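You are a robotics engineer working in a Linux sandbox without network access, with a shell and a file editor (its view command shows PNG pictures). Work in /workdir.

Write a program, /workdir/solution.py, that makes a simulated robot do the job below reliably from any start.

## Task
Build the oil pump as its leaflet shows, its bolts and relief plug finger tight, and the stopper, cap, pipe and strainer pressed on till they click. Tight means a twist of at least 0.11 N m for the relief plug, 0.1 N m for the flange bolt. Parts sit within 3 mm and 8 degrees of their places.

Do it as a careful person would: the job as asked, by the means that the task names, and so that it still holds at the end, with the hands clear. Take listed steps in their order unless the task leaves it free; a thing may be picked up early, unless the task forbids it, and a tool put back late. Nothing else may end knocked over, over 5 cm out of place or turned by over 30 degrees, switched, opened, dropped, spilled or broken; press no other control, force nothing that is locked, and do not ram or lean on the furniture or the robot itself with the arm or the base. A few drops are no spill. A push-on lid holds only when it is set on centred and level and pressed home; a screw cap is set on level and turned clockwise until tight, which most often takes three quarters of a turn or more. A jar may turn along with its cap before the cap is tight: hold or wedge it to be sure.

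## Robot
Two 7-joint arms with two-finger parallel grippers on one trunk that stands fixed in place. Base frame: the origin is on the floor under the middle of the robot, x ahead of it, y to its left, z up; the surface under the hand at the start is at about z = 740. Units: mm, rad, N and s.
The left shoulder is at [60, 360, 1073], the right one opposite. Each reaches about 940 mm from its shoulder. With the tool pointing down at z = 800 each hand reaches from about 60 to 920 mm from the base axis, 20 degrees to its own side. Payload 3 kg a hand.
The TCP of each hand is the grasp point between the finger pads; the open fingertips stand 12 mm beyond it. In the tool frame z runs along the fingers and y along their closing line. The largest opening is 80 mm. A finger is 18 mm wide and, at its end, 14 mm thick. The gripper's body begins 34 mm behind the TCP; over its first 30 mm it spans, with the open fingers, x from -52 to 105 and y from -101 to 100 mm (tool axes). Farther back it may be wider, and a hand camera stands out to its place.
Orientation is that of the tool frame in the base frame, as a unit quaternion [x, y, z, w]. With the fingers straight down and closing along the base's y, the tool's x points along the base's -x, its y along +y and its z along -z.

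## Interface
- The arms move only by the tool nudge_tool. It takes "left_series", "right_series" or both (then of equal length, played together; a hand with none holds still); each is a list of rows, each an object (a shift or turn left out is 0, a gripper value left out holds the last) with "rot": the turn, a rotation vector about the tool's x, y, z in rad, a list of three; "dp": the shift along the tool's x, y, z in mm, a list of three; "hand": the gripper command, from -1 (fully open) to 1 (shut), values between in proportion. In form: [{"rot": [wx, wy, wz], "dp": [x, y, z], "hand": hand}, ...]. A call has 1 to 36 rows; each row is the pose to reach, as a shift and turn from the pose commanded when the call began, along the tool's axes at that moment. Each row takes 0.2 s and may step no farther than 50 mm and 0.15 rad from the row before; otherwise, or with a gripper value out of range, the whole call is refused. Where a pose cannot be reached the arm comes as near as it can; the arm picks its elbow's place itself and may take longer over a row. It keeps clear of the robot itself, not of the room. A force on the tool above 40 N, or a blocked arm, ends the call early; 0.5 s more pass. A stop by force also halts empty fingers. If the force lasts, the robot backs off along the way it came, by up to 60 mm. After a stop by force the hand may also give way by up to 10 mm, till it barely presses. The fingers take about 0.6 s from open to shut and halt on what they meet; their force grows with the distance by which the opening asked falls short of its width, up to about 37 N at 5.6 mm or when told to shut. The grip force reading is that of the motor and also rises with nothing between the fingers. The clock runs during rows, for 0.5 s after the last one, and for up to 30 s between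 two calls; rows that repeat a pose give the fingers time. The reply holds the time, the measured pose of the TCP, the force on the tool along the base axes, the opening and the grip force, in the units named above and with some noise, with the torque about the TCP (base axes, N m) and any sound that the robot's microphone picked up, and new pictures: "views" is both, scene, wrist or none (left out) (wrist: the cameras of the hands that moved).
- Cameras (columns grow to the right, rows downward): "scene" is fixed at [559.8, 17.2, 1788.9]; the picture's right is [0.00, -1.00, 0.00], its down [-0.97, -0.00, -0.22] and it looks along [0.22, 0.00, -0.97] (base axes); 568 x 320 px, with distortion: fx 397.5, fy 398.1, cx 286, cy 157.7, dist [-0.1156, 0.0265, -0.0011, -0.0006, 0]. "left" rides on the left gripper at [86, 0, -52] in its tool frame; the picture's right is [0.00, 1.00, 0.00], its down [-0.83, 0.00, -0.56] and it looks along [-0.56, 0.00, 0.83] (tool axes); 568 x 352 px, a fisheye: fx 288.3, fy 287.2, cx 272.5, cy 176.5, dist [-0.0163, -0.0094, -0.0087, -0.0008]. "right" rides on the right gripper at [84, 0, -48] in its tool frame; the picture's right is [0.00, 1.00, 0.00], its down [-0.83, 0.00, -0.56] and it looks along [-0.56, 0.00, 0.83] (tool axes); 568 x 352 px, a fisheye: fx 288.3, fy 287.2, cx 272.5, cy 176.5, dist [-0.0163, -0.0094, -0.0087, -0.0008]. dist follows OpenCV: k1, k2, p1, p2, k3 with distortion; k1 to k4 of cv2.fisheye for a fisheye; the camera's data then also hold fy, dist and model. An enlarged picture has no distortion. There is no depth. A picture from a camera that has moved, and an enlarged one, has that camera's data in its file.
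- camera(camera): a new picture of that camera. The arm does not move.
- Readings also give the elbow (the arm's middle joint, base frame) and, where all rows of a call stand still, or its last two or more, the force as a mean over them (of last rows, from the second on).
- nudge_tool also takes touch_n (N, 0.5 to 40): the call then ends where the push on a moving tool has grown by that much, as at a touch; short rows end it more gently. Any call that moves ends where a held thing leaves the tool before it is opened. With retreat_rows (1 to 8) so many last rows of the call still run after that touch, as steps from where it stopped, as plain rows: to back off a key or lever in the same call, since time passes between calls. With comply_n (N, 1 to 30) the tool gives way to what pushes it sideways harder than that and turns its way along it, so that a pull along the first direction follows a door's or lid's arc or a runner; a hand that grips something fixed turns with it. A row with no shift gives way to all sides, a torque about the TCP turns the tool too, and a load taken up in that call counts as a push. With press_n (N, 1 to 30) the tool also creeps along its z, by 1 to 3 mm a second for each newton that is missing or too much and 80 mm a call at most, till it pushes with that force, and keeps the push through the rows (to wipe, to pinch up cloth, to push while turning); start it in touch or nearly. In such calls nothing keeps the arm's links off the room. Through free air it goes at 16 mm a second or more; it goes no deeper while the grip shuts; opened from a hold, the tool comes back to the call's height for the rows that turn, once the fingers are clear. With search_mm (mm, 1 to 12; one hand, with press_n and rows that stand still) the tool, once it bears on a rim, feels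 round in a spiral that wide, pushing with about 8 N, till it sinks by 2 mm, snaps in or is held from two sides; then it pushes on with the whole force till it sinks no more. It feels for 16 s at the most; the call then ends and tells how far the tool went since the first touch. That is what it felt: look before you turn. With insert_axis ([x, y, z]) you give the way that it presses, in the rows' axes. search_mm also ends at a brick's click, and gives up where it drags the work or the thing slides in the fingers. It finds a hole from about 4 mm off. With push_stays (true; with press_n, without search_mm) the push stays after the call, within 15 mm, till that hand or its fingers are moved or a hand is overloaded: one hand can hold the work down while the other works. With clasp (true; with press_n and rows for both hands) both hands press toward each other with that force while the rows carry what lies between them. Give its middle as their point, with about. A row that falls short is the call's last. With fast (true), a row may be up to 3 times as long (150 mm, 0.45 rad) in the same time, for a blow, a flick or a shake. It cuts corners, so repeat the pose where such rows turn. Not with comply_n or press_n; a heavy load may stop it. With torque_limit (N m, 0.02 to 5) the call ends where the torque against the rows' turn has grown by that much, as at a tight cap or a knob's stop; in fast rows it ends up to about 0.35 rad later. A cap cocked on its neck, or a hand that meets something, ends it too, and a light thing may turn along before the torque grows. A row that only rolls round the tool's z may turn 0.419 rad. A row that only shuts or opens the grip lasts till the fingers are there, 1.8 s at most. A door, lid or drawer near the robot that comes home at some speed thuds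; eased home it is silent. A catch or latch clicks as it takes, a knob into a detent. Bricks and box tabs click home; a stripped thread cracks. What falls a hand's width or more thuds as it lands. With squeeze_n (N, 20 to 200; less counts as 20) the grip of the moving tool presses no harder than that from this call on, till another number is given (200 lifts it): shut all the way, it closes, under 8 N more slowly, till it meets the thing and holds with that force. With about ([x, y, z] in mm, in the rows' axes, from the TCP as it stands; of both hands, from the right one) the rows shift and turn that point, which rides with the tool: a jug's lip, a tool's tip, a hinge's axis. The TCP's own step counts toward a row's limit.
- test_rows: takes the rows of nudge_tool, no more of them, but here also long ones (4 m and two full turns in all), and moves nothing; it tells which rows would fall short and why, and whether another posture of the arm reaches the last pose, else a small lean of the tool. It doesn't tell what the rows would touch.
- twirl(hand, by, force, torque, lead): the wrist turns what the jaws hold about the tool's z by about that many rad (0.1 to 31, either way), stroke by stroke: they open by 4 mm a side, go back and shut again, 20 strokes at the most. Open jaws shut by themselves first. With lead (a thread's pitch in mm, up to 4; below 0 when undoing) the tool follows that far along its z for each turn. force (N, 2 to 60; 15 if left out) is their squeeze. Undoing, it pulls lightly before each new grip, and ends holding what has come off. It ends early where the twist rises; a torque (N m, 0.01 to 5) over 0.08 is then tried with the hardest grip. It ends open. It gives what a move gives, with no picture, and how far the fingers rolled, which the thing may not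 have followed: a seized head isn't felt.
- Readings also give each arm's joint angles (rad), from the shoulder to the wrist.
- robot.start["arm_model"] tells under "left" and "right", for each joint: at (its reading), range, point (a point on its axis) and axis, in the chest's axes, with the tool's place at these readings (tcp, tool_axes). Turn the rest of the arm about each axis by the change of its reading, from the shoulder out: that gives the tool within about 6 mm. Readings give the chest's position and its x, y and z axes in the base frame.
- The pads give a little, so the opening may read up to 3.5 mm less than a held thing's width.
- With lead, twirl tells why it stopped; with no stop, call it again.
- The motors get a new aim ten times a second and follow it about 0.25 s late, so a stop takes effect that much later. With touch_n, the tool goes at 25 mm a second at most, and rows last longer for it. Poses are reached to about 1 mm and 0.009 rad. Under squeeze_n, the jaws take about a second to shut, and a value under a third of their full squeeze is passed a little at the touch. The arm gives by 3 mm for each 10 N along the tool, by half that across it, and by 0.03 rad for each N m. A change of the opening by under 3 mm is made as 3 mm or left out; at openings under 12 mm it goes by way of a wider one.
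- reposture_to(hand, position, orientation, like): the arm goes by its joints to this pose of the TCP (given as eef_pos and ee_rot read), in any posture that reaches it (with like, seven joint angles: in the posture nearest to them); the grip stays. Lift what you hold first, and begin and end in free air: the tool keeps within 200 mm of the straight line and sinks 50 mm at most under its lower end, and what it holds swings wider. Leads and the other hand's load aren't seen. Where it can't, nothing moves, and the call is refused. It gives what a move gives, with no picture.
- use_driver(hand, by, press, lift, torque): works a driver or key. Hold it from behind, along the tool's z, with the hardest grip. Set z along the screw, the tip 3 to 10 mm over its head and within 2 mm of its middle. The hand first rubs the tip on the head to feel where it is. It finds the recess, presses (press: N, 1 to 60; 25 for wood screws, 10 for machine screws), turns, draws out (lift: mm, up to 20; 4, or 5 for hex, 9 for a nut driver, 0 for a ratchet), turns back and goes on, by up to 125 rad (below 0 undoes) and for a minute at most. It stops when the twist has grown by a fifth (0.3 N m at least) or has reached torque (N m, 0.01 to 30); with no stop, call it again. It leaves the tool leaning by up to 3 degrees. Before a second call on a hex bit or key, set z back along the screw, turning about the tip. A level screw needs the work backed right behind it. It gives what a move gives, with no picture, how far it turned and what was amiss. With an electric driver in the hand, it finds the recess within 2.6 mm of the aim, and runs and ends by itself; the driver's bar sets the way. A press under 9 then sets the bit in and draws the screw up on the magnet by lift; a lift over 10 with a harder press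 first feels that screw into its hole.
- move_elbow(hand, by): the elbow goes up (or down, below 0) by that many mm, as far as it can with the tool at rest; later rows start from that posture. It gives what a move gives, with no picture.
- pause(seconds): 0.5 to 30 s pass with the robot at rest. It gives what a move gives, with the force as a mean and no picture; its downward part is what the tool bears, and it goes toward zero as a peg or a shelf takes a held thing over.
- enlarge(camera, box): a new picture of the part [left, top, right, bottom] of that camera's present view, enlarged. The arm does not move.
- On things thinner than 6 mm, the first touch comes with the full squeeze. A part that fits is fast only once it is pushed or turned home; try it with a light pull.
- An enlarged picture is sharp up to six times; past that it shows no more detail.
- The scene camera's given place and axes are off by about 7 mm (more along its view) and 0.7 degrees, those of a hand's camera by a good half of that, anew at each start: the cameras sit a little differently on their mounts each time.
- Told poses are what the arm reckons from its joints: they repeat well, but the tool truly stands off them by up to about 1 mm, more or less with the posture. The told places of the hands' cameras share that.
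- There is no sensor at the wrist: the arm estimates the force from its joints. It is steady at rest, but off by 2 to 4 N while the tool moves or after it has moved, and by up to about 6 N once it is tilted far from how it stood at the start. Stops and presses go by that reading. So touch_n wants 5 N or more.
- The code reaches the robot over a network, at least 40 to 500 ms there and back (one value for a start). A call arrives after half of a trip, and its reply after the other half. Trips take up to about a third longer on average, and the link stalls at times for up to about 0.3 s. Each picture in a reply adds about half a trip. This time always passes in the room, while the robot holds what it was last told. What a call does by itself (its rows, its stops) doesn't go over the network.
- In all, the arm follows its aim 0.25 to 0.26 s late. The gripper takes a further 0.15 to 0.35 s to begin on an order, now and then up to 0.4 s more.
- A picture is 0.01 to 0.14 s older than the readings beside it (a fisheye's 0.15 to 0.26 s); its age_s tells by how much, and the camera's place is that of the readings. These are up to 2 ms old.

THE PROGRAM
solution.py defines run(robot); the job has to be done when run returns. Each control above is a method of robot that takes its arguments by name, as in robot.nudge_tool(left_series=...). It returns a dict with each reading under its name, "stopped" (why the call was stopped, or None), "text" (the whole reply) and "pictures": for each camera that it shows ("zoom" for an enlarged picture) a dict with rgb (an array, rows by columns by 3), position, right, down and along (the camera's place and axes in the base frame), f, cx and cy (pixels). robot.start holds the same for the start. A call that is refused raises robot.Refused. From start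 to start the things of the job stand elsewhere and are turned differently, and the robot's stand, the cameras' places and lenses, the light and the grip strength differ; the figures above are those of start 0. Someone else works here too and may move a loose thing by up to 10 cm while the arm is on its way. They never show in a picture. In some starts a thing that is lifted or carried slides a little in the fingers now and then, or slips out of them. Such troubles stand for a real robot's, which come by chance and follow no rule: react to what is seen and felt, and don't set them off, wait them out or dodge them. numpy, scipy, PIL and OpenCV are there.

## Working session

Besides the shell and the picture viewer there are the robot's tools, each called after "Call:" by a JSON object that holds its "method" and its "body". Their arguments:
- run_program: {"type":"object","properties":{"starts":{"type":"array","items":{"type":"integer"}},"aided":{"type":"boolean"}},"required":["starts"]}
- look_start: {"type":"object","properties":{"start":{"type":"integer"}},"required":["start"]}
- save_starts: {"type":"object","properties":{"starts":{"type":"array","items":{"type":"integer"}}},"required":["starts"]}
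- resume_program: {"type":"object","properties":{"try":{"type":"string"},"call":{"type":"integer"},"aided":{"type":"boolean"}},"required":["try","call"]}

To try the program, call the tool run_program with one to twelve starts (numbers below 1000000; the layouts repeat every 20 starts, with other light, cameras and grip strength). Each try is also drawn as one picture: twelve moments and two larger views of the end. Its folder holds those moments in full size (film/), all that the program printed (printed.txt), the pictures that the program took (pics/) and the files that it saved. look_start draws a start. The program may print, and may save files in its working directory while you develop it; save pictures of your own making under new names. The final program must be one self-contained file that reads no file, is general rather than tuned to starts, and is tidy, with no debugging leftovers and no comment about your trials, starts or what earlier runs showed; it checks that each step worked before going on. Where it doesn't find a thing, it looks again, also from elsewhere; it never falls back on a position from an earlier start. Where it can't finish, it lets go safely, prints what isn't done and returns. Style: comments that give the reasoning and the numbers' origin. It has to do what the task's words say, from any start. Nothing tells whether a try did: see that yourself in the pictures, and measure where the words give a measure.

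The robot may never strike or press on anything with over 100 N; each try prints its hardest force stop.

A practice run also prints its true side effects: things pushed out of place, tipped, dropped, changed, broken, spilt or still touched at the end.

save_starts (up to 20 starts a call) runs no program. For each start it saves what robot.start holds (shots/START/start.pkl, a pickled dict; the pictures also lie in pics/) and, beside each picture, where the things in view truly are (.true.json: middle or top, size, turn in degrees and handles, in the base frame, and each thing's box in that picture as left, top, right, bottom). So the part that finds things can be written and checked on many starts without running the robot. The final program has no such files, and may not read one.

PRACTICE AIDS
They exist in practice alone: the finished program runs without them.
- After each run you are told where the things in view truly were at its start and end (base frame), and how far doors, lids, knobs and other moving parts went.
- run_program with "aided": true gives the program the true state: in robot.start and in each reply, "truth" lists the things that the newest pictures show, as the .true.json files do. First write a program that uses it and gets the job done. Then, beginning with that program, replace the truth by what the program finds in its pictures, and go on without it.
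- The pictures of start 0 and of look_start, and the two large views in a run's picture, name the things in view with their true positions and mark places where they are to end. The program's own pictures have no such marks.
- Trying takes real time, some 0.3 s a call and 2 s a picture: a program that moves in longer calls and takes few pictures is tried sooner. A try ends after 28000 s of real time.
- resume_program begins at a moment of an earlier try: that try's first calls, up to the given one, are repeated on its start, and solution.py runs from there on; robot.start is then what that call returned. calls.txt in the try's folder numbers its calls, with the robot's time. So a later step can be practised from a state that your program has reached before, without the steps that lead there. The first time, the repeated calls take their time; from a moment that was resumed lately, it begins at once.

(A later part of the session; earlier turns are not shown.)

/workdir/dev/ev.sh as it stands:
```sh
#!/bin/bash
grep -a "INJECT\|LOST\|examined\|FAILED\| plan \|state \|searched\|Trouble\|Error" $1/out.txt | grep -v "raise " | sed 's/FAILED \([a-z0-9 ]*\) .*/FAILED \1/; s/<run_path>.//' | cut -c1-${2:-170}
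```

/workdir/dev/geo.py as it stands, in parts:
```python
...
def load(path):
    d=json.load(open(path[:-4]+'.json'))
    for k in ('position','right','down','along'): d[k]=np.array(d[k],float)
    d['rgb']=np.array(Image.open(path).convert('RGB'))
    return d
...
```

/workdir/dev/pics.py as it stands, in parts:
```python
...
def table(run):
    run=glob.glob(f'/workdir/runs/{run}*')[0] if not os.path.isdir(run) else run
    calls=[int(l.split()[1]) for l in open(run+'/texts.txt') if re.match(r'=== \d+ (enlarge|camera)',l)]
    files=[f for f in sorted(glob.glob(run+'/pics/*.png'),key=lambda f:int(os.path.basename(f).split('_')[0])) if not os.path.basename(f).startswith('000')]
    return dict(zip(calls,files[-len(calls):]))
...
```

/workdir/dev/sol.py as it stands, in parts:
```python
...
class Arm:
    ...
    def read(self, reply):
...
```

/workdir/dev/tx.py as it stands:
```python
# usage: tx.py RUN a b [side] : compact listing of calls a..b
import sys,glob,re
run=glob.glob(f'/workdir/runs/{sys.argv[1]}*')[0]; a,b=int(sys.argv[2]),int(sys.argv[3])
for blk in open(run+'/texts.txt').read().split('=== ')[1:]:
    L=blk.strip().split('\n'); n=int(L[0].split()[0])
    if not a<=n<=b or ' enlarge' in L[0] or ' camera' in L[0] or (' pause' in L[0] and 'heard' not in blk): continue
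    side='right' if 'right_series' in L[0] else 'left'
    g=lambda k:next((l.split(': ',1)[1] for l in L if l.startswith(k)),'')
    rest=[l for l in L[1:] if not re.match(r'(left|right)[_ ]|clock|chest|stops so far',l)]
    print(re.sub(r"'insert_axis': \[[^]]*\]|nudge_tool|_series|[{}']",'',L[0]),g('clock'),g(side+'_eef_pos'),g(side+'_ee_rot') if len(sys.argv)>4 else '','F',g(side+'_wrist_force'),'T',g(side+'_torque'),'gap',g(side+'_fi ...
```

```bash
cd /workdir && ls runs | tail -30 | tr '\n' ' '; echo; for d in runs/021_start5[3-8]; do echo "== $d"; dev/ev.sh $d 150 | grep -v " plan \|state " | head -40; done
```

```text
018_start27 018_start28 018_start29 018_start30 018_start31 018_start32 018_start33 018_start34 018_start36 019_start37 019_start38 019_start39 019_start40 019_start41 019_start42 020_start43 020_start44 020_start45 021_start46 021_start48 021_start49 021_start50 021_start51 021_start52 021_start53 021_start54 021_start55 021_start56 021_start57 021_start58 
== runs/021_start53
[86 329s] INJECT short gear 13 17 [ 8.4 26.7 55. ]
[88 333s] LOST the short gear slipped out of the fingers [ 8.3 26.4 55.5]
[106 398s]   examined 0.43 [-151.3  -13.6   -5.6] 58.3 0.07 [-138.8  -13.6    8. ] 49.71 -178.49 T[115.   26.2   9. ] 68 -79.0
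[112 413s]   examined 0.28 [-16.7  11.7  38.4] 60.96 0.24 [-15.3   3.1  29.4] 58.27 -138.42 T[ -5.2  -4.8 -15.5] 68 -79.0
[120 433s]   examined 0.23 [  9.3 -76.8 -40. ] 136.52 0.12 [ 11.5 -68.1 -31.9] 126.78 93.04 T[-16.7 101.8  16.5] 68 -79.0
[140 497s]   examined 0.48 [-22.7  19.8  -5.6] 64.28 0.31 [-25.1  23.4   1.4] 61.63 -11.7 T[ 43.5 -15.   11.1] 68 -79.0
[143 506s] FAILED short gear
Trouble: no hand reaches [ 34. -18.  22.]
[146 511s] FAILED long gear
AttributeError: 'NoneType' object has no attribute 'yaw'
[157 533s] INJECT dowel 1 1 24 [ -4.6 294.4   4.7]
[159 536s] LOST the dowel 1 slipped out of the fingers [ -4.6 294.4   4.8]
[177 571s]   examined 0.76 [ -4.6 292.4 -23. ] 0.0 0.94 [ -4.6 293.9 -20.5] 0.0 0.0 T[ 0.1  0.  -0.8] 0 -90.0
[299 1023s] INJECT relief plunger 15 22 [-96.5 -75.1   8. ]
[301 1026s] LOST the relief plunger slipped out of the fingers [-96.6 -75.1   7.8]
[321 1064s]   examined 0.73 [-99.4 -77.5 -21.9] 1.16 0.95 [-96.7 -75.4 -27.1] 0.0 0.0 T[ 0.6  0.5 -0.8] 0 -105.0
[423 1357s] LOST the gasket wouldn't go in and was put back [ -85.3 -217.8  -39.9]
[441 1385s]   examined 0.73 [ -84.7 -217.5  -42. ] 0.0 0.92 [ -85.1 -217.6  -39.7] 0.0 0.0 T[-0.2  0.7 -0.1] 0 -89.0
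[474 1506s] LOST the gasket wouldn't go in and was put back [ -85.  -217.5  -40.1]
[492 1532s]   examined 0.73 [ -84.2 -217.8  -42. ] 0.0 0.95 [ -84.6 -218.1  -39.8] 0.0 0.0 T[ 0.3  0.2 -0.1] 0 -90.0
[522 1640s] LOST the gasket wouldn't go in and was put back [ -84.7 -217.9  -39.8]
[540 1665s]   examined 0.73 [ -84.  -218.4  -42. ] 0.0 0.96 [ -84.4 -218.   -39.7] 0.0 0.0 T[ 0.1  0.1 -0.2] 0 -90.0
[566 1766s] LOST the gasket wouldn't go in and was put back [ -84.4 -217.9  -39.6]
[584 1792s]   examined 0.69 [ -83.8 -218.1  -42. ] 0.0 0.96 [ -84.2 -217.9  -39.7] 0.0 0.0 T[-0.1  0.  -0.1] 0 -90.0
[594 1816s] FAILED gasket
Trouble: the right hand didn't get to [-32.  -0.  28.]: stopped in row 7 (right hand): the held thing left the tool; the commanded pose is now the mea
[613 1987s]   searched 45.32 [ 1.  -1.4] [-1.9 -0.9  2.8] 
[623 2134s]   searched 43.92 [-3.7 -0.5] [-1.1 -6.3  4.8] 
[629 2158s] LOST the cover wouldn't go in and was put back [  55.1 -217.7  -23.5]
[647 2183s]   examined 0.38 [  53.9 -220.8  -18. ] 0.0 0.74 [  55.2 -217.4  -23.6] 0.0 0.0 T[ 0.5  0.2 -0.2] 0 -89.0
[663 2278s]   searched 45.43 [-4.7 -6.3] [3.2 1.2 2.5] 
[671 2404s]   searched 45.03 [-0.5  1.5] [-3.6 -8.1  4.2] 
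[678 2425s] LOST the cover wouldn't go in and was put back [  55.7 -218.   -22.6]
[696 2456s]   examined 0.34 [  56.9 -222.   -18. ] 0.0 0.75 [  56.1 -218.1  -23.5] 0.0 0.0 T[-0.4 -0.  -0.4] 0 -89.0
[713 2591s]   searched 44.6 [-1.5 -1.5] [-0.3  0.2  2.9] 
[722 2720s]   searched 44.0 [-2.2 -1.4] [ 0.3 -0.   3.7] 
[728 2746s] LOST the cover wouldn't go in and was put back [  55.4 -217.6  -23.9]
[746 2773s]   examined 0.36 [  56.5 -220.9  -18. ] 0.0 0.74 [  55.6 -217.   -23.8] 0.0 0.0 T[ 0.2 -0.2 -0.1] 0 -89.0
[763 2908s]   searched 46.79 [-4.5 -6.9] [ 0.7 -0.6  3.2] 
[771 3028s]   searched 44.89 [-4.1 -1.7] [-3.8 -4.3  5.1] 
== runs/021_start54
[87 364s] INJECT short gear 6 17 [ 38.1 179.5 102. ]
[89 371s] LOST the short gear slipped out of the fingers [ 38.2 180.7 101.8]
[107 429s]   examined 0.67 [-23.9 140.9 -23.6] 88.74 0.56 [-25.2 137.2 -28.5] 89.43 64.66 T[ 0.7  0.3 -0.3] 90 -26.0
[109 437s] FAILED short gear
Trouble: the left hand didn't get to [-24. 139.  59.]: out of reach
[124 471s] INJECT long gear 3 12 [ 48.5 168.4  61.8]
[126 478s] FAILED long gear
Trouble: the left hand didn't get to [-0. 18. 90.]: injected
[144 533s] INJECT dowel 1 8 24 [-58.1 167.   22.6]
[146 537s] LOST the dowel 1 slipped out of the fingers [-57.9 166.9  22.7]
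[164 574s]   examined 0.62 [ -9.8 294.5 -24.3] 27.38 0.51 [ -6.8 293.6 -33.8] 44.56 -173.43 T[-60.   -0.5  10.2] 0 -90.0
[164 574s] FAILED dowel 1
Trouble: the dowel 1 lies where no hand can take it
[177 604s] INJECT dowel 2 8 15 [-26.7 160.9  21.3]
[179 608s] LOST the dowel 2 slipped out of the fingers [-26.9 161.4  21.3]
[197 649s]   examined 0.54 [-59.2 294.6 -23. ] 0.0 0.35 [-60.7 295.3 -33.2] 30.72 132.62 T[  -0.4 -124.3   17.1] 0 -102.0
[200 654s] FAILED dowel 2
Trouble: no hand reaches [ 92. 148. -34.]
[213 686s] INJECT relief plunger 12 22 [-94.3  -7.1  22.3]
[215 689s] LOST the relief plunger slipped out of the fingers [-94.5  -7.3  22.3]
[233 725s]   examined 0.81 [-97.9  -7.1 -22. ] 0.0 0.96 [-94.6  -6.8 -27.4] 0.0 0.0 T[ 0.  -0.2  0.3] 0 -100.0
[253 787s]   searched 28.86 [-0.5 -0.3] [ 0.6 -0.5 -0.5] stopped in row 4 : it sank and bears again, or is held from two sides
[271 834s] INJECT relief spring 2 24 [ -4.6 242.2  10. ]
[273 840s] LOST the relief spring slipped out of the fingers [ -4.6 242.1  10. ]
[291 881s]   examined 0.76 [ -4.7 241.2 -21. ] 0.0 0.79 [ -4.8 241.7 -20. ] 0.0 0.0 T[0.3 0.2 1.4] 0 -90.0
[346 1032s] INJECT gasket 12 14 [-32.5  -0.5  58.4]
[348 1038s] LOST the gasket slipped out of the fingers [-32.2   0.6  58.6]
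[366 1071s]   examined 0.78 [-0.4 -1.4  2. ] 0.0 0.85 [ 0.2 -0.8  2.2] 0.0 0.0 T[ 0.1 -0.2  0.7] 0 -90.0
[429 1400s]   searched 32.05 [-0.2  0.1] [ 1.4 -0.1  1.3] stopped in row 4 : it sank and bears again, or is held from two sides
[444 1445s] INJECT stopper 11 19 [ -0.4 137.9   9.7]
[446 1450s] LOST the stopper slipped out of the fingers [ -0.5 138.    9.6]
[464 1493s]   examined 0.73 [ -0.9 140.9 -25. ] 0.0 0.93 [ -0.7 138.1 -30.2] 0.0 0.0 T[ 0.1 -0.1 -0.4] 0 -102.0
[528 1783s] INJECT sprocket 16 20 [  1.3 -26.9  61.4]
[530 1788s] LOST the sprocket slipped out of the fingers [  1.4 -27.   61.5]
[547 1826s] FAILED sprocket
Trouble: no hand reaches [ 26. -47. -22.]
[573 1886s] LOST the cap isn't in its seat [ 0.  18.  64.2]
[596 1930s]   examined 0.38 [ 3.7 -4.9 24. ] 130.32 0.22 [ 2.3 15.3 44.9] 133.05 70.04 
[602 1943s]   examined 0.37 [30.7 48.6 28. ] 0.0 0.32 [30.  48.9 26.9] 28.23 169.73 
[605 1950s] FAILED cap
== runs/021_start55
[93 421s]   searched 20.58 [-0.9  0.3] [ 0.6 -1.1  3.1] stopped in row 4 : it sank and bears again, or is held from two sides
[128 526s] INJECT dowel 1 24 24 [ -0.7 -51.3  33.5]
[130 530s] LOST the dowel 1 slipped out of the fingers [ -0.7 -51.2  33.7]
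[173 716s] INJECT dowel 2 13 15 [ 0.7 51.9 32.8]
[175 722s] LOST the dowel 2 slipped out of the fingers [ 0.6 51.6 33. ]
[196 775s]   examined 0.84 [-18.1  40.4   4. ] 90.51 0.88 [-5.9 57.4  5.1] 89.66 53.04 T[ 0.2  0.2 -0.9] 90 -37.0
[211 821s] LOST the dowel 2 had to be laid down for a better grip [-135.4  -39.4  -44.8]
[229 861s]   examined 0.57 [-15.1 -52.   21. ] 0.0 0.88 [ -0.9 -51.1  12. ] 3.0 -177.08 T[ 0.4  0.2 -0.3] 3 -142.0
[239 890s] LOST the dowel 2 slipped out of the fingers [ -1.5 -49.6  38.2]
[258 940s]   examined 0.71 [-30.3 -61.5  19.7] 37.85 0.43 [-35.  -53.6   8.4] 42.98 -133.91 T[30.  -3.4  0.4] 3 -142.0
[266 961s]   examined 0.69 [  21.7 -170.9  -24.3] 15.5 0.36 [  25.1 -170.2  -36.9] 10.87 176.92 T[-27.  118.5  48.3] 3 -142.0
[272 973s]   examined 0.69 [ -81.8 -168.3  -24.3] 8.68 0.38 [ -85.3 -167.5  -38.5] 7.86 -126.07 T[-39.5 125.5   3.1] 90 89.0
[292 1015s]   examined 0.63 [ -9.5 -51.   21. ] 0.0 0.87 [ -0.8 -52.   11.9] 3.5 -104.98 T[ 0.7 -0.4 -0.3] 3 -142.0
[310 1095s]   searched 15.99 [-0.1  0.1] [ 3.2 -2.4  1.3] stopped in row 4 : it sank and bears again, or is held from two sides
[354 1271s] INJECT relief plunger 17 22 [-69.1 -95.7   7.7]
[356 1276s] LOST the relief plunger slipped out of the fingers [-69.1 -95.6   7.9]
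[376 1322s]   examined 0.55 [ -75.3 -102.3  -37. ] 90.49 0.91 [-73.7 -99.9 -42. ] 89.6 55.57 T[-0.   0.2 -0.8] 90 -34.0
[393 1394s] LOST the relief plunger had to be laid down for a better grip [-135.6  -39.7  -33.9]
[414 1440s]   examined 0.43 [-114.3   14.6  -37. ] 90.47 0.95 [-132.6   18.   -42.4] 90.07 176.6 T[ 0.6 -0.1 -0.5] 90 -94.0
[435 1602s]   searched 36.04 [-0.6 -1.2] [4.2 3.4 7.9] 
[520 1867s] INJECT cover 13 14 [ 0.6 -0.6 97.3]
[522 1875s] LOST the cover slipped out of the fingers [ 0.8 -1.  97.6]
[655 2131s] FAILED cover
Trouble: the cover is nowhere to be seen
[668 2164s] INJECT flange bolt 4 4 17 [-74.7 145.2  18.3]
[670 2177s] LOST the flange bolt 4 slipped out of the fingers [-74.9 145.   19.2]
[688 2214s]   examined 0.66 [-75.7 145.3 -10.8] 8.71 0.84 [-75.4 144.1 -13.3] 0.0 0.0 T[ 0.4  0.  -0.5] 0 -93.0
[707 2404s]   searched 35.68 [-1.4 -4.5] [-0.2 -2.5  0.6] stopped in row 4 : it sank and bears again, or is held from two sides
[712 2446s] FAILED flange bolt 4
Trouble: the left hand didn't get to [-43. -40.  83.]: out of reach
[726 2482s] INJECT stopper 5 19 [-40.3 275.8  11.2]
[728 2485s] LOST the stopper slipped out of the fingers [-40.2 275.6  11.4]
[746 2522s]   examined 0.59 [-39.3 270.7 -25. ] 0.0 0.96 [-40.2 275.6 -16.2] 0.0 0.0 T[ 0.2  0.6 -1.1] 0 -92.0
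[756 2567s] FAILED stopper
Trouble: the left hand didn't get to [38.  0. 40.]: out of reach
[770 2637s] INJECT collar 15 19 [  8.8 -27.5  83.5]
[772 2643s] LOST the collar slipped out of the fingers [  8.9 -27.7  83.6]
[791 2700s] FAILED collar
Trouble: no hand reaches [ 33. -61. -39.]
[815 2763s]   examined 0.69 [ 51.6 157.9 -22.3] 92.2 0.36 [ 55.5 158.3 -29. ] 100.45 90.5 T[ -55.5 -497.7  -16.8] 0 -90.0
== runs/021_start56
[110 418s] INJECT long gear 5 12 [ 34.5 126.5  62.7]
[112 422s] LOST the long gear slipped out of the fingers [ 34.2 125.4  62.9]
[130 474s]   examined 0.67 [ 33.8 130.1  48. ] 0.0 0.67 [ 34.1 125.5  42. ] 0.0 0.0 T[-0.1 -0.3  0.1] 0 -91.0
[270 890s] INJECT relief plunger 16 22 [-90.8 -96.1   6.9]
[272 893s] LOST the relief plunger slipped out of the fingers [-90.6 -96.3   7.2]
[292 931s]   examined 0.59 [-93.7 -98.9 -22. ] 0.0 0.94 [-90.9 -96.3 -27.3] 0.0 0.0 T[-0.2  0.6 -0.7] 0 -105.0
[326 1007s] INJECT relief spring 10 24 [-93.4  82.5  27.4]
[328 1010s] LOST the relief spring slipped out of the fingers [-93.4  82.6  27.1]
[346 1041s]   examined 0.3 [-87.2  89.  -37.9] 96.79 0.57 [-64.   95.5 -43.7] 100.07 17.01 T[ 0.8 -1.  -2.3] 90 -67.0
[363 1085s] LOST the relief spring had to be laid down for a better grip [-136.7  -39.7  -42.7]
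[381 1116s]   examined 0.38 [-121.1  -41.1  -37.9] 97.21 0.53 [-138.4  -39.5  -41.2] 78.88 176.3 T[ 1.1  0.5 -0.6] 90 92.0
[417 1194s] LOST the relief plug slipped out of the fingers [ -4.9 344.5   2.9]
[435 1231s]   examined 0.64 [ -4.  343.5 -24. ] 0.0 0.89 [ -4.1 344.7 -21.6] 0.0 0.0 T[ 0.2 -0.5 -0.4] 0 -92.0
[469 1318s] INJECT gasket 1 14 [-117.7 -219.9   -7.2]
[471 1322s] LOST the gasket slipped out of the fingers [-117.4 -219.9   -6. ]
[489 1347s]   examined 0.59 [ -84.3 -218.9  -42. ] 0.0 0.76 [ -85.  -219.1  -39.8] 0.0 0.0 T[-0.1  0.4 -0.1] 0 -90.0
[524 1463s] INJECT cover 14 14 [ 0.4 -1.1 97.6]
[526 1469s] LOST the cover slipped out of the fingers [ 0.8 -1.  98. ]
[659 1677s] FAILED cover
Trouble: the cover is nowhere to be seen
[672 1722s] INJECT flange bolt 1 13 13 [-34.7  75.8  47.6]
[674 1725s] LOST the flange bolt 1 slipped out of the fingers [-34.9  78.   47.7]
[692 1762s]   examined 0.42 [-39.7  68.3 -22.5] 59.91 0.67 [-38.5  64.8 -26.3] 54.82 -100.73 T[-0.2 -0.1 -0.2] 55 -115.0
[702 1823s] LOST the fingers met something at the flange bolt 1 [-38.5  64.8 -26.3]
[723 1863s]   examined 0.45 [-40.2  68.2 -22.5] 62.77 0.67 [-39.   65.3 -25.9] 55.2 -99.69 T[ 0.5 -0.7 -0.8] 55 -115.0
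[742 1978s] LOST the flange bolt 1 had to be laid down for a better grip [-139.8  108.   -26. ]
[761 2010s]   examined 0.39 [-154.   115.2  -10.8] 31.25 0.25 [-149.2  108.5  -25.6] 32.2 150.87 T[13.8  2.4 -2.1] 79 115.0
[767 2024s]   examined 0.32 [-147.4  104.5  -33.7] 75.87 0.69 [-144.3  102.1  -38.8] 77.64 -166.27 T[ 0.2 -0.  -0.3] 79 115.0
[789 2091s] LOST the flange bolt 1 isn't in its seat [-30.  48.  25.]
[810 2128s]   examined 0.27 [-90.  101.5  10.3] 81.41 0.02 [-58.3  77.8 -10. ] 82.88 -31.99 T[  9.4 -16.  -27.7] 104 72.0
[816 2141s]   examined 0.27 [-79.7  84.4 -10.8] 26.34 0.2 [-78.9  82.8 -18.7] 13.86 165.4 T[ 10.8 -10.5  -3.8] 104 72.0
[822 2153s]   examined 0.26 [-79.7  89.4 -10.8] 42.78 0.19 [-77.7  84.4 -22.8] 36.39 117.49 T[ 8.7 -3.7 -2.7] 104 72.0
[840 2185s]   examined 0.29 [-53.4  59.  -22.5] 68.93 0.29 [-79.3  80.  -41.5] 82.74 141.36 T[1.3 2.4 3.8] 104 72.0
[858 2216s]   examined 0.31 [-57.6 195.6 -33.7] 65.39 0.15 [-63.7 190.7 -22.8] 72.38 -165.59 T[-12.9  -4.7  -0.7] 0 -90.0
[864 2226s]   examined 0.3 [-109.2  194.   -33.7] 42.19 0.13 [-111.2  190.2  -22.6] 37.41 -126.2 T[-7.2 -8.8  8. ] 0 -90.0
[870 2236s]   examined 0.23 [-53.1 190.5 -33.7] 80.78 0.21 [-62.2 185.2 -23.4] 78.07 -107.53 T[ -3.1 -11.8  -1.8] 0 -90.0
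[888 2269s]   examined 0.29 [-80.7  85.4 -33.7] 89.77 0.67 [-79.6  79.2 -43.2] 101.56 154.66 T[-0.4 -0.4 -0.3] 104 72.0
[904 2309s] LOST the flange bolt 1 had to be laid down for a better grip [-142.8  -39.6  -43.3]
[922 2341s]   examined 0.42 [-141.3  -46.4  -33.7] 77.56 0.68 [-137.8  -44.7  -38.8] 77.75 -173.6 T[ 0.3 -0.  -0.3] 79 84.0
[946 2418s] LOST the flange bolt 1 isn't in its seat [-30.  48.  25.]
== runs/021_start57
[14 147s] FAILED Traceback (most recent call last):
Trouble: the pump body isn't in sight
== runs/021_start58
[86 344s] INJECT short gear 9 17 [ 26.8 114.   54.6]
[88 351s] LOST the short gear slipped out of the fingers [ 26.1 114.   54.2]
[106 410s]   examined 0.69 [ 27.3 117.1   8. ] 0.0 0.74 [ 27.1 113.9   2. ] 0.0 0.0 T[ 1.3 -0.9 -0. ] 0 -90.0
[121 479s]   searched 20.86 [-0.9  0.7] [-0.8  0.3  0. ] stopped in row 4 : it sank and bears again, or is held from two sides
[157 566s] INJECT dowel 1 8 24 [-56.6 167.1  22. ]
[159 570s] LOST the dowel 1 slipped out of the fingers [-56.9 166.9  21.7]
[177 607s]   examined 0.78 [-55.2 161.7 -23. ] 0.0 0.99 [-57.3 167.2 -14.5] 0.0 0.0 T[ 1.   0.3 -1. ] 0 -102.0
[237 794s] INJECT dowel 2 9 15 [-20.8 139.9  21.5]
[239 798s] LOST the dowel 2 slipped out of the fingers [-21.5 138.9  21.9]
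[257 838s]   examined 0.86 [-21.8 141.8 -23. ] 0.0 0.97 [-21.6 138.9 -28.5] 0.0 0.0 T[ 1.2 -0.6 -1. ] 0 -143.0
[344 1125s] INJECT relief spring 22 24 [ -1.2 -95.3  57.7]
[346 1130s] LOST the relief spring slipped out of the fingers [ -0.7 -95.4  58.2]
[363 1174s] INJECT relief plug 26 27 [ -0.3 -96.5  52.6]
[365 1180s] FAILED relief plug
Trouble: the left hand didn't get to [  0. -96.  52.]: injected
[379 1216s] INJECT gasket 4 14 [-100.7 -176.    38.2]
[381 1221s] LOST the gasket slipped out of the fingers [-100.3 -175.6   38.7]
[399 1249s]   examined 0.58 [ -67.4 -174.5  -42. ] 0.0 0.45 [ -67.9 -174.4  -39.7] 0.0 0.0 T[ 0.8 -0.1 -0.3] 2 -89.0
[417 1281s]   examined 0.69 [ -67.3 -174.5  -42. ] 0.0 0.45 [ -67.8 -174.5  -39.7] 0.0 0.0 T[ 0.7  0.  -0.3] 2 -89.0
[430 1342s] LOST the gasket slipped out of the fingers [ -99.  -175.7   -6.9]
[448 1374s]   examined 0.41 [ -64.7 -173.5  -42. ] 0.0 0.98 [ -65.  -173.1  -40.2] 6.4 -57.33 T[-0.1  0.5 -0.8] 6 -89.0
[448 1374s] FAILED gasket
Trouble: the gasket lies where no hand can take it
[461 1413s] INJECT cover 9 14 [ 16.  -66.5  97.7]
[463 1419s] LOST the cover slipped out of the fingers [ 16.4 -66.2  98.2]
[475 1441s] FAILED cover
Trouble: no hand reaches [ 101. -124.  -31.]
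[488 1471s] INJECT flange bolt 3 3 11 [-45.8 171.1  21.1]
[490 1479s] LOST the flange bolt 3 slipped out of the fingers [-45.6 170.3  21.5]
[508 1519s]   examined 0.62 [-44.4 163.4  -8. ] 0.0 0.9 [-45.9 169.7   0.3] 0.0 0.0 T[ 0.6 -0.4 -0.4] 0 -90.0
[537 1588s] INJECT stopper 12 19 [  6.1 114.8  36.9]
[539 1591s] LOST the stopper slipped out of the fingers [  6.  114.7  36.6]
[557 1628s]   examined 0.78 [  6.5 116.8 -25. ] 0.0 0.97 [  6.7 114.3 -30.5] 0.0 0.0 T[ 0.8 -0.2 -1. ] 0 -97.0
[577 1669s] LOST the stopper isn't in its seat [38.  0. 32.]
[598 1713s]   examined 0.64 [31.2  1.7 19. ] 0.0 0.74 [37.8  0.4 12.6] 0.0 0.0 T[ 1.  -0.5 -1.2] 2 -78.0
[618 1745s] LOST the stopper isn't in its seat [38.  0. 32.]
[639 1786s]   examined 0.54 [26.2  1.3 13.2] 70.9 0.32 [31.8 -1.7  8.2] 72.18 -163.91 T[-1.7 -1.9 -3.3] 7 -78.0
[645 1800s]   examined 0.52 [26.5  1.4 13.2] 69.37 0.34 [32.3 -2.1  7.2] 74.2 -162.73 T[-2.2 -1.7 -2.6] 7 -78.0
[651 1811s]   examined 0.49 [30.9  0.9 19. ] 0.0 0.8 [37.6  0.6 12.8] 5.72 123.85 T[ 0.7 -0.8 -1.4] 7 -78.0
[674 1850s] LOST the stopper isn't in its seat [38.  0. 32.]
```

```bash
cd /workdir && grep -l "left the tool\|has left" runs/*/texts.txt | head -40; grep -h -B1 -A0 "slipped" runs/0[12]*/out.txt | grep -v INJECT | grep slipped | wc -l; grep -h -o "the commanded pose.*" runs/021_start48/texts.txt | sed 's/[0-9.]\+/N/g' | sort | uniq -c | sort -rn | head
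```

```text
runs/017_start23/texts.txt
runs/018_start28/texts.txt
runs/018_start30/texts.txt
runs/018_start33/texts.txt
runs/018_start34/texts.txt
runs/021_start49/texts.txt
runs/021_start53/texts.txt
runs/021_start55/texts.txt
runs/021_start56/texts.txt
runs/021_start58/texts.txt
49
     10 the commanded pose now lies on the row's line, as far along as the tool got
      5 the commanded pose is now the measured one
```

```bash
cd /workdir && for f in runs/017_start23 runs/018_start28 runs/018_start30 runs/018_start33 runs/018_start34 runs/021_start49 runs/021_start53 runs/021_start55 runs/021_start56 runs/021_start58; do echo "== $f"; python3 - $f <<'E'
import sys,re
t=open(sys.argv[1]+'/texts.txt').read().split('=== ')
for i,b in enumerate(t):
    if 'left the tool' in b:
        side='left' if 'left_series' in b.split('\n')[0] else 'right'
        g=re.search(side+r'_finger_gap: (\S+)',b).group(1); gp=re.search(side+r'_finger_gap: (\S+)',t[i-1]); p=re.search(side+r'_eef_pos: (.*)',b).group(1)
        pp=re.search(side+r'_eef_pos: (.*)',t[i-1])
        print(b.split('\n')[0][:70],'| gap',gp and gp.group(1),'->',g,pp and pp.group(1),'->',p,'|',b.split('chest axes')[1].partition('\n')[2].replace('\n',' ')[:130])
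E
done; grep -h "in hand" runs/02[01]*/out.txt | awk '{printf "%s ", $6}' | tr ' ' '\n' | sort -n | uniq -c | head -12
```

```text
== runs/017_start23
124 nudge_tool {'left_series': 8} | gap 7.0 -> 0.0 [721.2, 344.3, 891.1] -> [741.9, 258.3, 890.8] | heard: thud stopped in row 3 (left hand): the held thing left the tool; the commanded pose is now the measured one 
== runs/018_start28
58 nudge_tool {'left_series': 12} | gap 11.5 -> 0.0 [835.3, 318.1, 907.8] -> [795.5, 118.9, 906.5] | heard: thud stopped in row 9 (left hand): the held thing left the tool; the commanded pose is now the measured one 
== runs/018_start30
83 nudge_tool {'left_series': 2} | gap None -> 0.0 None -> [833.3, 240.7, 893.2] | stopped in row 2 (left hand): the held thing left the tool; the commanded pose is now the measured one 
== runs/018_start33
294 nudge_tool {'left_series': 6} | gap 12.2 -> 0.0 [719.1, 239.4, 866.1] -> [733.1, 178.8, 865.9] | stopped in row 3 (left hand): the held thing left the tool; the commanded pose is now the measured one 
== runs/018_start34
54 nudge_tool {'left_series': 3} | gap 11.5 -> 0.0 [835.2, 319.3, 804.4] -> [835.4, 319.3, 829.2] | stopped in row 3 (left hand): the held thing left the tool; the commanded pose is now the measured one 
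127 nudge_tool {'left_series': 11} | gap 6.8 -> 0.0 [721.4, 344.0, 836.6] -> [779.5, 101.1, 837.7] | stopped in row 11 (left hand): the held thing left the tool; the commanded pose is now the measured one 
140 nudge_tool {'left_series': 3} | gap 12.4 -> 0.0 [776.1, 239.8, 788.6] -> [775.7, 239.9, 813.6] | stopped in row 3 (left hand): the held thing left the tool; the commanded pose is now the measured one 
== runs/021_start49
279 nudge_tool {'left_series': 14} | gap 18.3 -> 0.0 [774.7, 395.4, 801.7] -> [743.8, 301.4, 821.6] | stopped in row 7 (left hand): the held thing left the tool; the commanded pose is now the measured one 
== runs/021_start53
594 nudge_tool {'right_series': 16} | gap 37.3 -> 20.0 [662.8, -167.4, 789.3] -> [684.8, -110.7, 858.6] | stops so far: 1, the hardest at 40 N stopped in row 7 (right hand): the held thing left the tool; the commanded pose is now the me
== runs/021_start55
239 nudge_tool {'left_series': 3} | gap 6.5 -> 0.0 [778.8, -0.1, 820.1] -> [778.5, 0.2, 840.0] | stopped in row 3 (left hand): the held thing left the tool; the commanded pose is now the measured one 
== runs/021_start56
417 nudge_tool {'left_series': 3} | gap 18.2 -> 0.0 [774.9, 394.2, 784.8] -> [775.0, 394.3, 804.8] | stopped in row 3 (left hand): the held thing left the tool; the commanded pose is now the measured one 
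== runs/021_start58
366 nudge_tool {'left_series': 13} | gap 17.7 -> 0.0 [780.1, -45.9, 854.7] -> [779.5, 2.7, 868.4] | stopped in row 5 (left hand): the held thing left the tool; the commanded pose is now the measured one 
429 nudge_tool {'right_series': 2, 'squeeze_n': 20} | gap 47.3 -> 0.0 [680.8, -125.5, 773.8] -> [682.1, -125.9, 775.7] | stopped in row 2 (right hand): the held thing left the tool; the commanded pose is now the measured one 
      1 -7.22
      1 -5.81
      1 -5.34
      1 -5.28
      1 -4.81
      2 -2.15
      1 -2.1
      1 -2.07
      1 -1.78
      1 -1.76
      1 -1.75
      1 -1.68
```

```bash
cd /workdir && ls runs/021_start54 | tr '\n' ' '; ls runs/021_start54/pics | wc -l; ls runs/021_start54/pics | sed -n 100,112p; python3 dev/tx.py 021_start54 107 109 | cut -c1-260; grep -a -n "^\[10[6-9]" runs/021_start54/out.txt | cut -c1-220; cat dev/pics.py; du -sh runs; df -h . | tail -1
```

```text
calls.txt film film.png out.txt pics printed.txt solution.py state_0.pkl state_1.pkl state_12.pkl state_14.pkl state_15.pkl state_16.pkl state_17.pkl state_18.pkl state_19.pkl state_2.pkl state_3.pkl state_4.pkl state_5.pkl state_6.pkl state_7.pkl state_8.pkl state_9.pkl texts.txt 560
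123_zoom.png
127_zoom.json
127_zoom.png
130_zoom.json
130_zoom.png
141_zoom.json
141_zoom.png
144_zoom.json
144_zoom.png
164_zoom.json
164_zoom.png
168_zoom.json
168_zoom.png
108  left: 13 212.1 [750.6, 185.6, 852.4]  F [-0.5, 0.1, -1.3] T [-0.32, -0.05, -0.12] gap 44.1 
109  left: 12 214.0 [748.8, 188.1, 852.1]  F [1.2, -0.4, -0.1] T [-0.17, -0.04, -0.13] gap 44.1 
32:[107 429s]   examined 0.67 [-23.9 140.9 -23.6] 88.74 0.56 [-25.2 137.2 -28.5] 89.43 64.66 T[ 0.7  0.3 -0.3] 90 -26.0
33:[107 429s] short gear plan 79.94 left 64.66 -45 [2.6 5.4 7.8] 7.0 12 True [  0. -18.  20.] 10.08 44.43
34:[109 437s] FAILED short gear tion.py", line 1494, in dev_run
# usage: pics.py RUN cols scale call...   (montage of the pictures taken at/just before these calls; a-b = all between)
import sys,glob,os,re
from PIL import Image, ImageDraw
def table(run):
    run=glob.glob(f'/workdir/runs/{run}*')[0] if not os.path.isdir(run) else run
    calls=[int(l.split()[1]) for l in open(run+'/texts.txt') if re.match(r'=== \d+ (enlarge|camera)',l)]
    files=[f for f in sorted(glob.glob(run+'/pics/*.png'),key=lambda f:int(os.path.basename(f).split('_')[0])) if not os.path.basename(f).startswith('000')]
    return dict(zip(calls,files[-len(calls):]))
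if __name__=='__main__':
    T=table(sys.argv[1]); cols=int(sys.argv[2]); sc=float(sys.argv[3]); sel=[]
    for a in sys.argv[4:]:
        if '-' in a: lo,hi=map(int,a.split('-')); sel+=[c for c in T if lo<=c<=hi]
        else: sel.append(max(c for c in T if c<=int(a)))
    w=int(568*sc); W=Image.new('RGB',(w*min(cols,len(sel)),w*((len(sel)+cols-1)//cols)))
    for k,c in enumerate(sel):
        i=Image.open(T[c]).convert('RGB'); i=i.resize((int(i.width*sc),int(i.height*sc)),Image.LANCZOS)
        ImageDraw.Draw(i).text((3,3),str(c),fill=(255,0,255)); W.paste(i,(w*(k%cols),w*(k//cols)))
    W.save('/workdir/m0.png')
3.3G	runs
/dev/vda        252G  4.7G   77G   6% /
```

```bash
cd /workdir && grep -a -A24 "^=== 109 " runs/021_start54/texts.txt | cut -c1-400 | tail -22; grep -a -A24 "^=== 108 " runs/021_start54/texts.txt | grep -a "left_joint\|left_elbow\|left_ee\|row"; python3 - <<'E'
import pickle,numpy as np
np.set_printoptions(precision=3,suppress=True)
s=pickle.load(open('/workdir/shots/0/start.pkl','rb'))
m=s['arm_model']['left']
for k,v in m.items(): print(k,np.array(v))
E
```

```text
left_ee_rot: [0.017, 0.974, 0.005, -0.224]
left_wrist_force: [1.2, -0.4, -0.1]
left_torque: [-0.17, -0.04, -0.13]
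left_finger_gap: 44.1
left_grip_force: 0.3
left_joint angles: [0.127, 1.328, 0.346, 0.463, -0.234, 1.815, 0.25]
left_elbow: [379.0, 291.0, 1074.2]
left hand out of reach, approached as far as the arm can: row 2 (row 2: the arm is stretched; short by 2.0 mm and 0.14 rad)
right_eef_pos: [619.9, -299.5, 959.9]
right_ee_rot: [-0.001, 1.0, -0.002, -0.002]
right_wrist_force: [-2.1, -1.3, -0.9]
right_torque: [0.4, -0.17, 0.02]
right_finger_gap: 80.1
right_grip_force: 0.0
right_joint angles: [0.066, 0.183, 0.042, 2.136, -0.016, 0.826, 0.117]
right_elbow: [198.0, -347.0, 1369.0]
left joints allow a turn about the tool's z of: [3.84, -1.92]
chest position: [-0.1, 0.0, 1073.0]
chest axes: [[1.0, 0.0, 0.0], [0.0, 1.0, 0.0], [0.0, 0.0, 1.0]]
=== 110 nudge_tool {'left_series': 2}
clock: 216.0
left_eef_pos: [746.5, 187.3, 919.4]
left_eef_pos: [750.6, 185.6, 852.4]
left_ee_rot: [0.073, 0.977, 0.016, -0.202]
left_joint angles: [0.077, 1.204, 0.398, 0.71, -0.312, 1.679, 0.188]
left_elbow: [378.9, 303.0, 1115.0]
left_eef_pos: [748.8, 188.1, 852.1]
left_ee_rot: [0.017, 0.974, 0.005, -0.224]
at [ 0.111 -0.118  0.114  2.273  0.016  0.986  0.216]
range [[-2.862  2.862]
 [-1.728  1.728]
 [-2.862  2.862]
 [ 0.105  3.037]
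 [-2.862  2.862]
 [-0.576  3.124]
 [-3.648  2.077]]
point [[ 60.  360.    0. ]
 [ 60.  360.    0. ]
 [ 22.9 364.1 313.8]
 [102.8 345.7 323.5]
 [459.7 266.1 180.2]
 [459.7 266.1 180.2]
 [545.6 247.3  73.2]]
axis [[ 0.     0.    -1.   ]
 [ 0.111  0.994  0.   ]
 [ 0.117 -0.013 -0.993]
 [ 0.223  0.975  0.013]
 [-0.814  0.178  0.552]
 [ 0.214  0.977  0.   ]
 [ 0.     0.     1.   ]]
slides [False False False False False False False]
tcp [545.6 247.3 -26.8]
tool_axes [[-1.  0.  0.]
 [ 0.  1.  0.]
 [-0.  0. -1.]]
```

```bash
cd /workdir && python3 - <<'E'
import sys; sys.path.insert(0,'dev')
from pics import table
from PIL import Image, ImageDraw
sel=[('021_start55',526),('021_start56',530),('021_start58',370+20),('021_start58',441),('021_start58',468),('021_start53',92)]
W=Image.new('RGB',(568*3,352*2))
for k,(r,c) in enumerate(sel):
    T=table(r)
    cs=[x for x in T if x>=c-8 and 'zoom' not in T[x]]
    i=Image.open(T[cs[0]]).convert('RGB'); ImageDraw.Draw(i).text((3,3),f'{r} {cs[0]}',fill=(255,0,255)); W.paste(i,(568*(k%3),352*(k//3)))
W.save('m0.png')
E
```

```text
(no output)
```

View /workdir/m0.png

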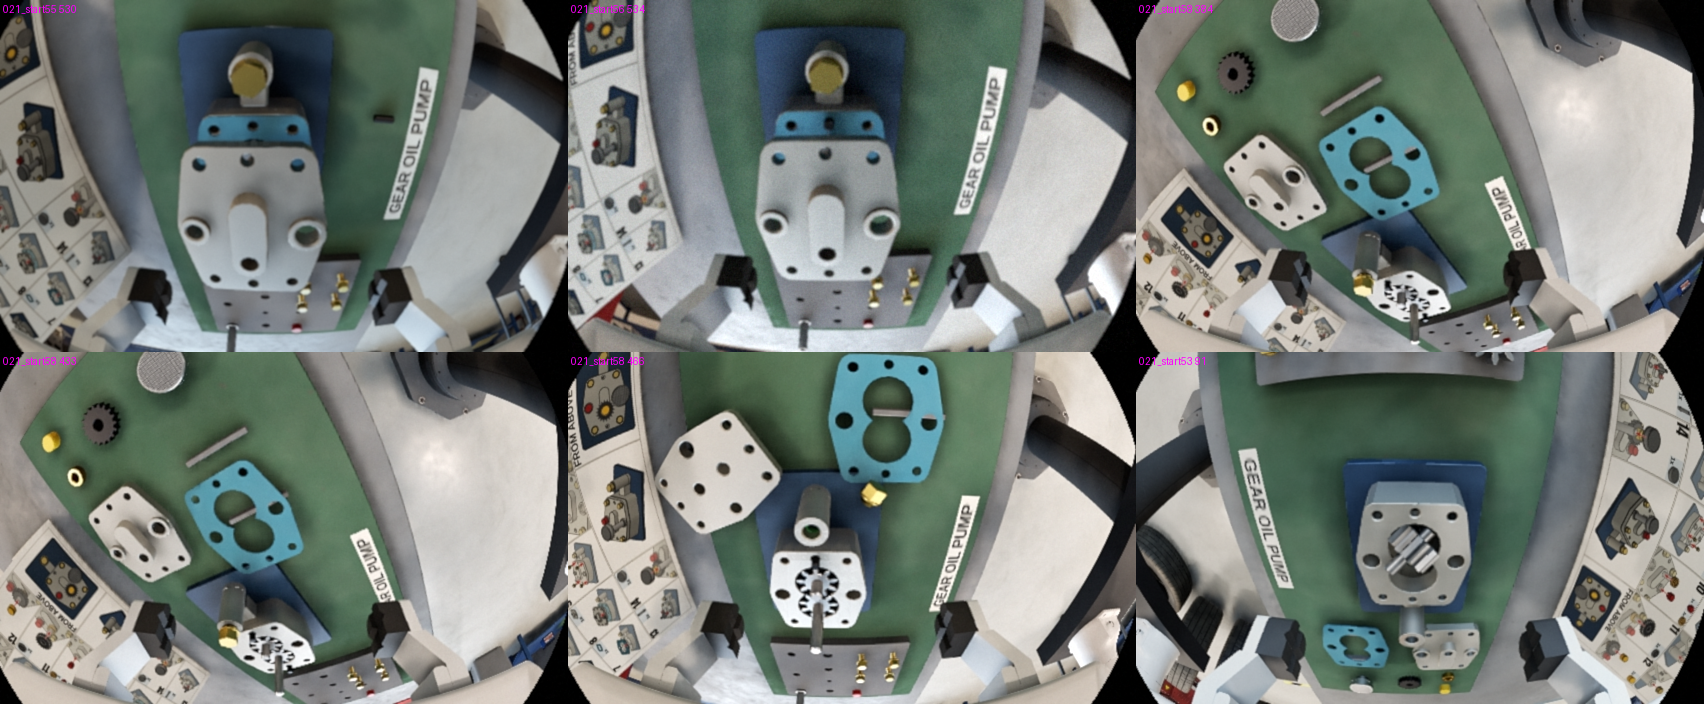

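```bash
cd /workdir && python3 - <<'E'
import re,glob,collections,numpy as np
S=collections.defaultdict(lambda:collections.defaultdict(list))
for n in (43,44,45,46,48,49,50,51,52):
    f=glob.glob(f'runs/02?_start{n}/out.txt')[0]; part=None
    for l in open(f):
        m=re.match(r'\[\S+ \S+\] (.*?) plan ',l)
        if m: part=re.sub(r' \d','',m.group(1))
        m=re.search(r'found (.*?) (0\.\d+|1\.0) ',l)
        if m: S[re.sub(r' \d','',m.group(1))]['found'].append(float(m.group(2)))
        for k in ('glance','both','in hand'):
            m=re.search(k+r' (\d\.\d+)',l)
            if m: S[part][k].append(float(m.group(1)))
        m=re.search(r'gauge (.*?) (\d\.\d+) (\d\.\d+)',l)
        if m: S[re.sub(r' \d','',m.group(1))]['gauge'].append(max(float(m.group(2)),float(m.group(3))))
for p,d in S.items():
    print(f'{p:15}',' | '.join(f"{k} {' '.join('%.2f'%x for x in sorted(v)[:3])} m{np.median(v):.2f}" for k,v in d.items()))
E
grep -a -A12 "strainer plan" runs/021_start48/out.txt | cut -c1-150
```

```text
stopper         found 0.79 0.84 0.87 m0.88 | glance 0.89 0.92 0.93 m0.96 | both 0.86 0.94 0.96 m0.96 | in hand 0.41 0.48 0.51 m0.54 | gauge 0.69 0.73 0.76 m0.90
flange bolt     found 0.57 0.59 0.60 m0.79 | glance 0.77 0.82 0.86 m0.93 | both 0.88 0.88 0.92 m0.93 | in hand 0.51 0.52 0.63 m0.68 | gauge 0.32 0.34 0.38 m0.88
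gasket          found 0.69 0.88 0.88 m0.95 | glance 0.61 0.71 0.73 m0.86 | both 0.80 0.84 0.86 m0.88 | in hand 0.20 0.20 0.43 m0.53 | gauge 0.67 0.74 0.75 m0.78
relief plunger  found 0.81 0.82 0.83 m0.85 | glance 0.95 0.96 0.96 m0.98 | both 0.96 0.96 0.97 m0.98 | in hand 0.63 0.64 0.70 m0.77
cap             found 0.82 0.83 0.83 m0.84 | glance 0.07 0.96 0.96 m0.97 | both 0.95 0.96 0.97 m0.97 | in hand 0.72 0.74 0.82 m0.82 | gauge 0.94 0.97 0.97 m0.97
dowel           found 0.68 0.69 0.71 m0.74 | glance 0.90 0.92 0.92 m0.95 | both 0.72 0.92 0.93 m0.95 | in hand 0.39 0.50 0.60 m0.68 | gauge 0.84 0.84 0.84 m0.91
relief plug     found 0.64 0.76 0.77 m0.78 | glance 0.75 0.75 0.80 m0.91 | both 0.87 0.87 0.89 m0.91 | in hand 0.62 0.65 0.66 m0.72 | gauge 0.68 0.72 0.72 m0.91
cover           found 0.61 0.69 0.73 m0.76 | glance 0.55 0.60 0.63 m0.70 | both 0.62 0.69 0.73 m0.76 | in hand 0.42 0.44 0.46 m0.47 | gauge 0.60 0.64 0.64 m0.67
collar          found 0.68 0.69 0.71 m0.71 | glance 0.03 0.89 0.89 m0.93 | both 0.79 0.93 0.95 m0.95 | in hand 0.68 0.76 0.80 m0.80 | gauge 0.70 0.75 0.77 m0.77
short gear      found 0.64 0.70 0.72 m0.72 | glance 0.72 0.74 0.74 m0.78 | both 0.78 0.81 0.82 m0.82 | in hand 0.31 0.47 0.49 m0.52 | gauge 0.81 0.84 0.85 m0.88
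long gear       found 0.63 0.68 0.69 m0.71 | glance 0.58 0.59 0.61 m0.73 | both 0.68 0.70 0.70 m0.72 | in hand 0.57 0.68 0.72 m0.75 | gauge 0.54 0.55 0.56 m0.57
relief spring   found 0.65 0.67 0.68 m0.70 | glance 0.58 0.63 0.64 m0.72 | both 0.70 0.71 0.71 m0.72 | in hand 0.46 0.47 0.48 m0.51
pipe            found 0.61 0.63 0.64 m0.66 | glance 0.42 0.44 0.45 m0.59 | both 0.59 0.60 0.62 m0.63 | in hand 0.51 0.61 0.65 m0.66 | gauge 0.44 0.47 0.49 m0.51
sprocket        found 0.58 0.59 0.65 m0.67 | glance 0.04 0.71 0.73 m0.75 | both 0.76 0.77 0.78 m0.78 | in hand 0.68 0.79 0.81 m0.81 | gauge 0.19 0.23 0.24 m0.70
strainer        found 0.42 0.46 0.46 m0.48 | glance 0.66 0.71 0.73 m0.81 | both 0.62 0.62 0.63 m0.64 | in hand 0.56 0.58 0.60 m0.60 | gauge 0.44 0.47 0.48 m0.50
[714 3118s] strainer plan -19.23 right 10.0 4 [0.  0.  1.6] 11.0 45 True [-38.    0.   91.6] 30 4.0
[719 3124s]   glance 0.77 [0.9 0.3 0. ]
[722 3127s]   glance 0.86 [1.7 0.6 0. ]
[722 3127s]   both 0.62 [ 1.4  0.5 -1. ] 0.0 
[723 3128s]   lower 8 False [-0.1 -0.2 -0.4] [-0.9 -2.  -0.3] 54.1
[724 3143s]   grip [-0.1 -0.2 -0.5] 42.8 [-0.7 -1.7 -0.4]
[731 3161s]   in hand 0.6 -1.26 42.8 
[732 3172s]   lower 8 False [0.2 0.5 1.1] [-0.6 -1.1  1.8] 42.8
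[732 3172s]   set in 90.47 [0.2 0.5] [-0.6 -1.1  1.8] 42.8
[736 3184s]   gauge strainer 0.54 0.54 91.82 0.0 0.0 
[736 3185s]   press left -20 0 91.82
[742 3192s]     push [0. 0. 0.] [0. 0. 0.]
[743 3193s]     push [-0.1  0.  -2.3] [ 0.1 -0.5 -0.3]
```

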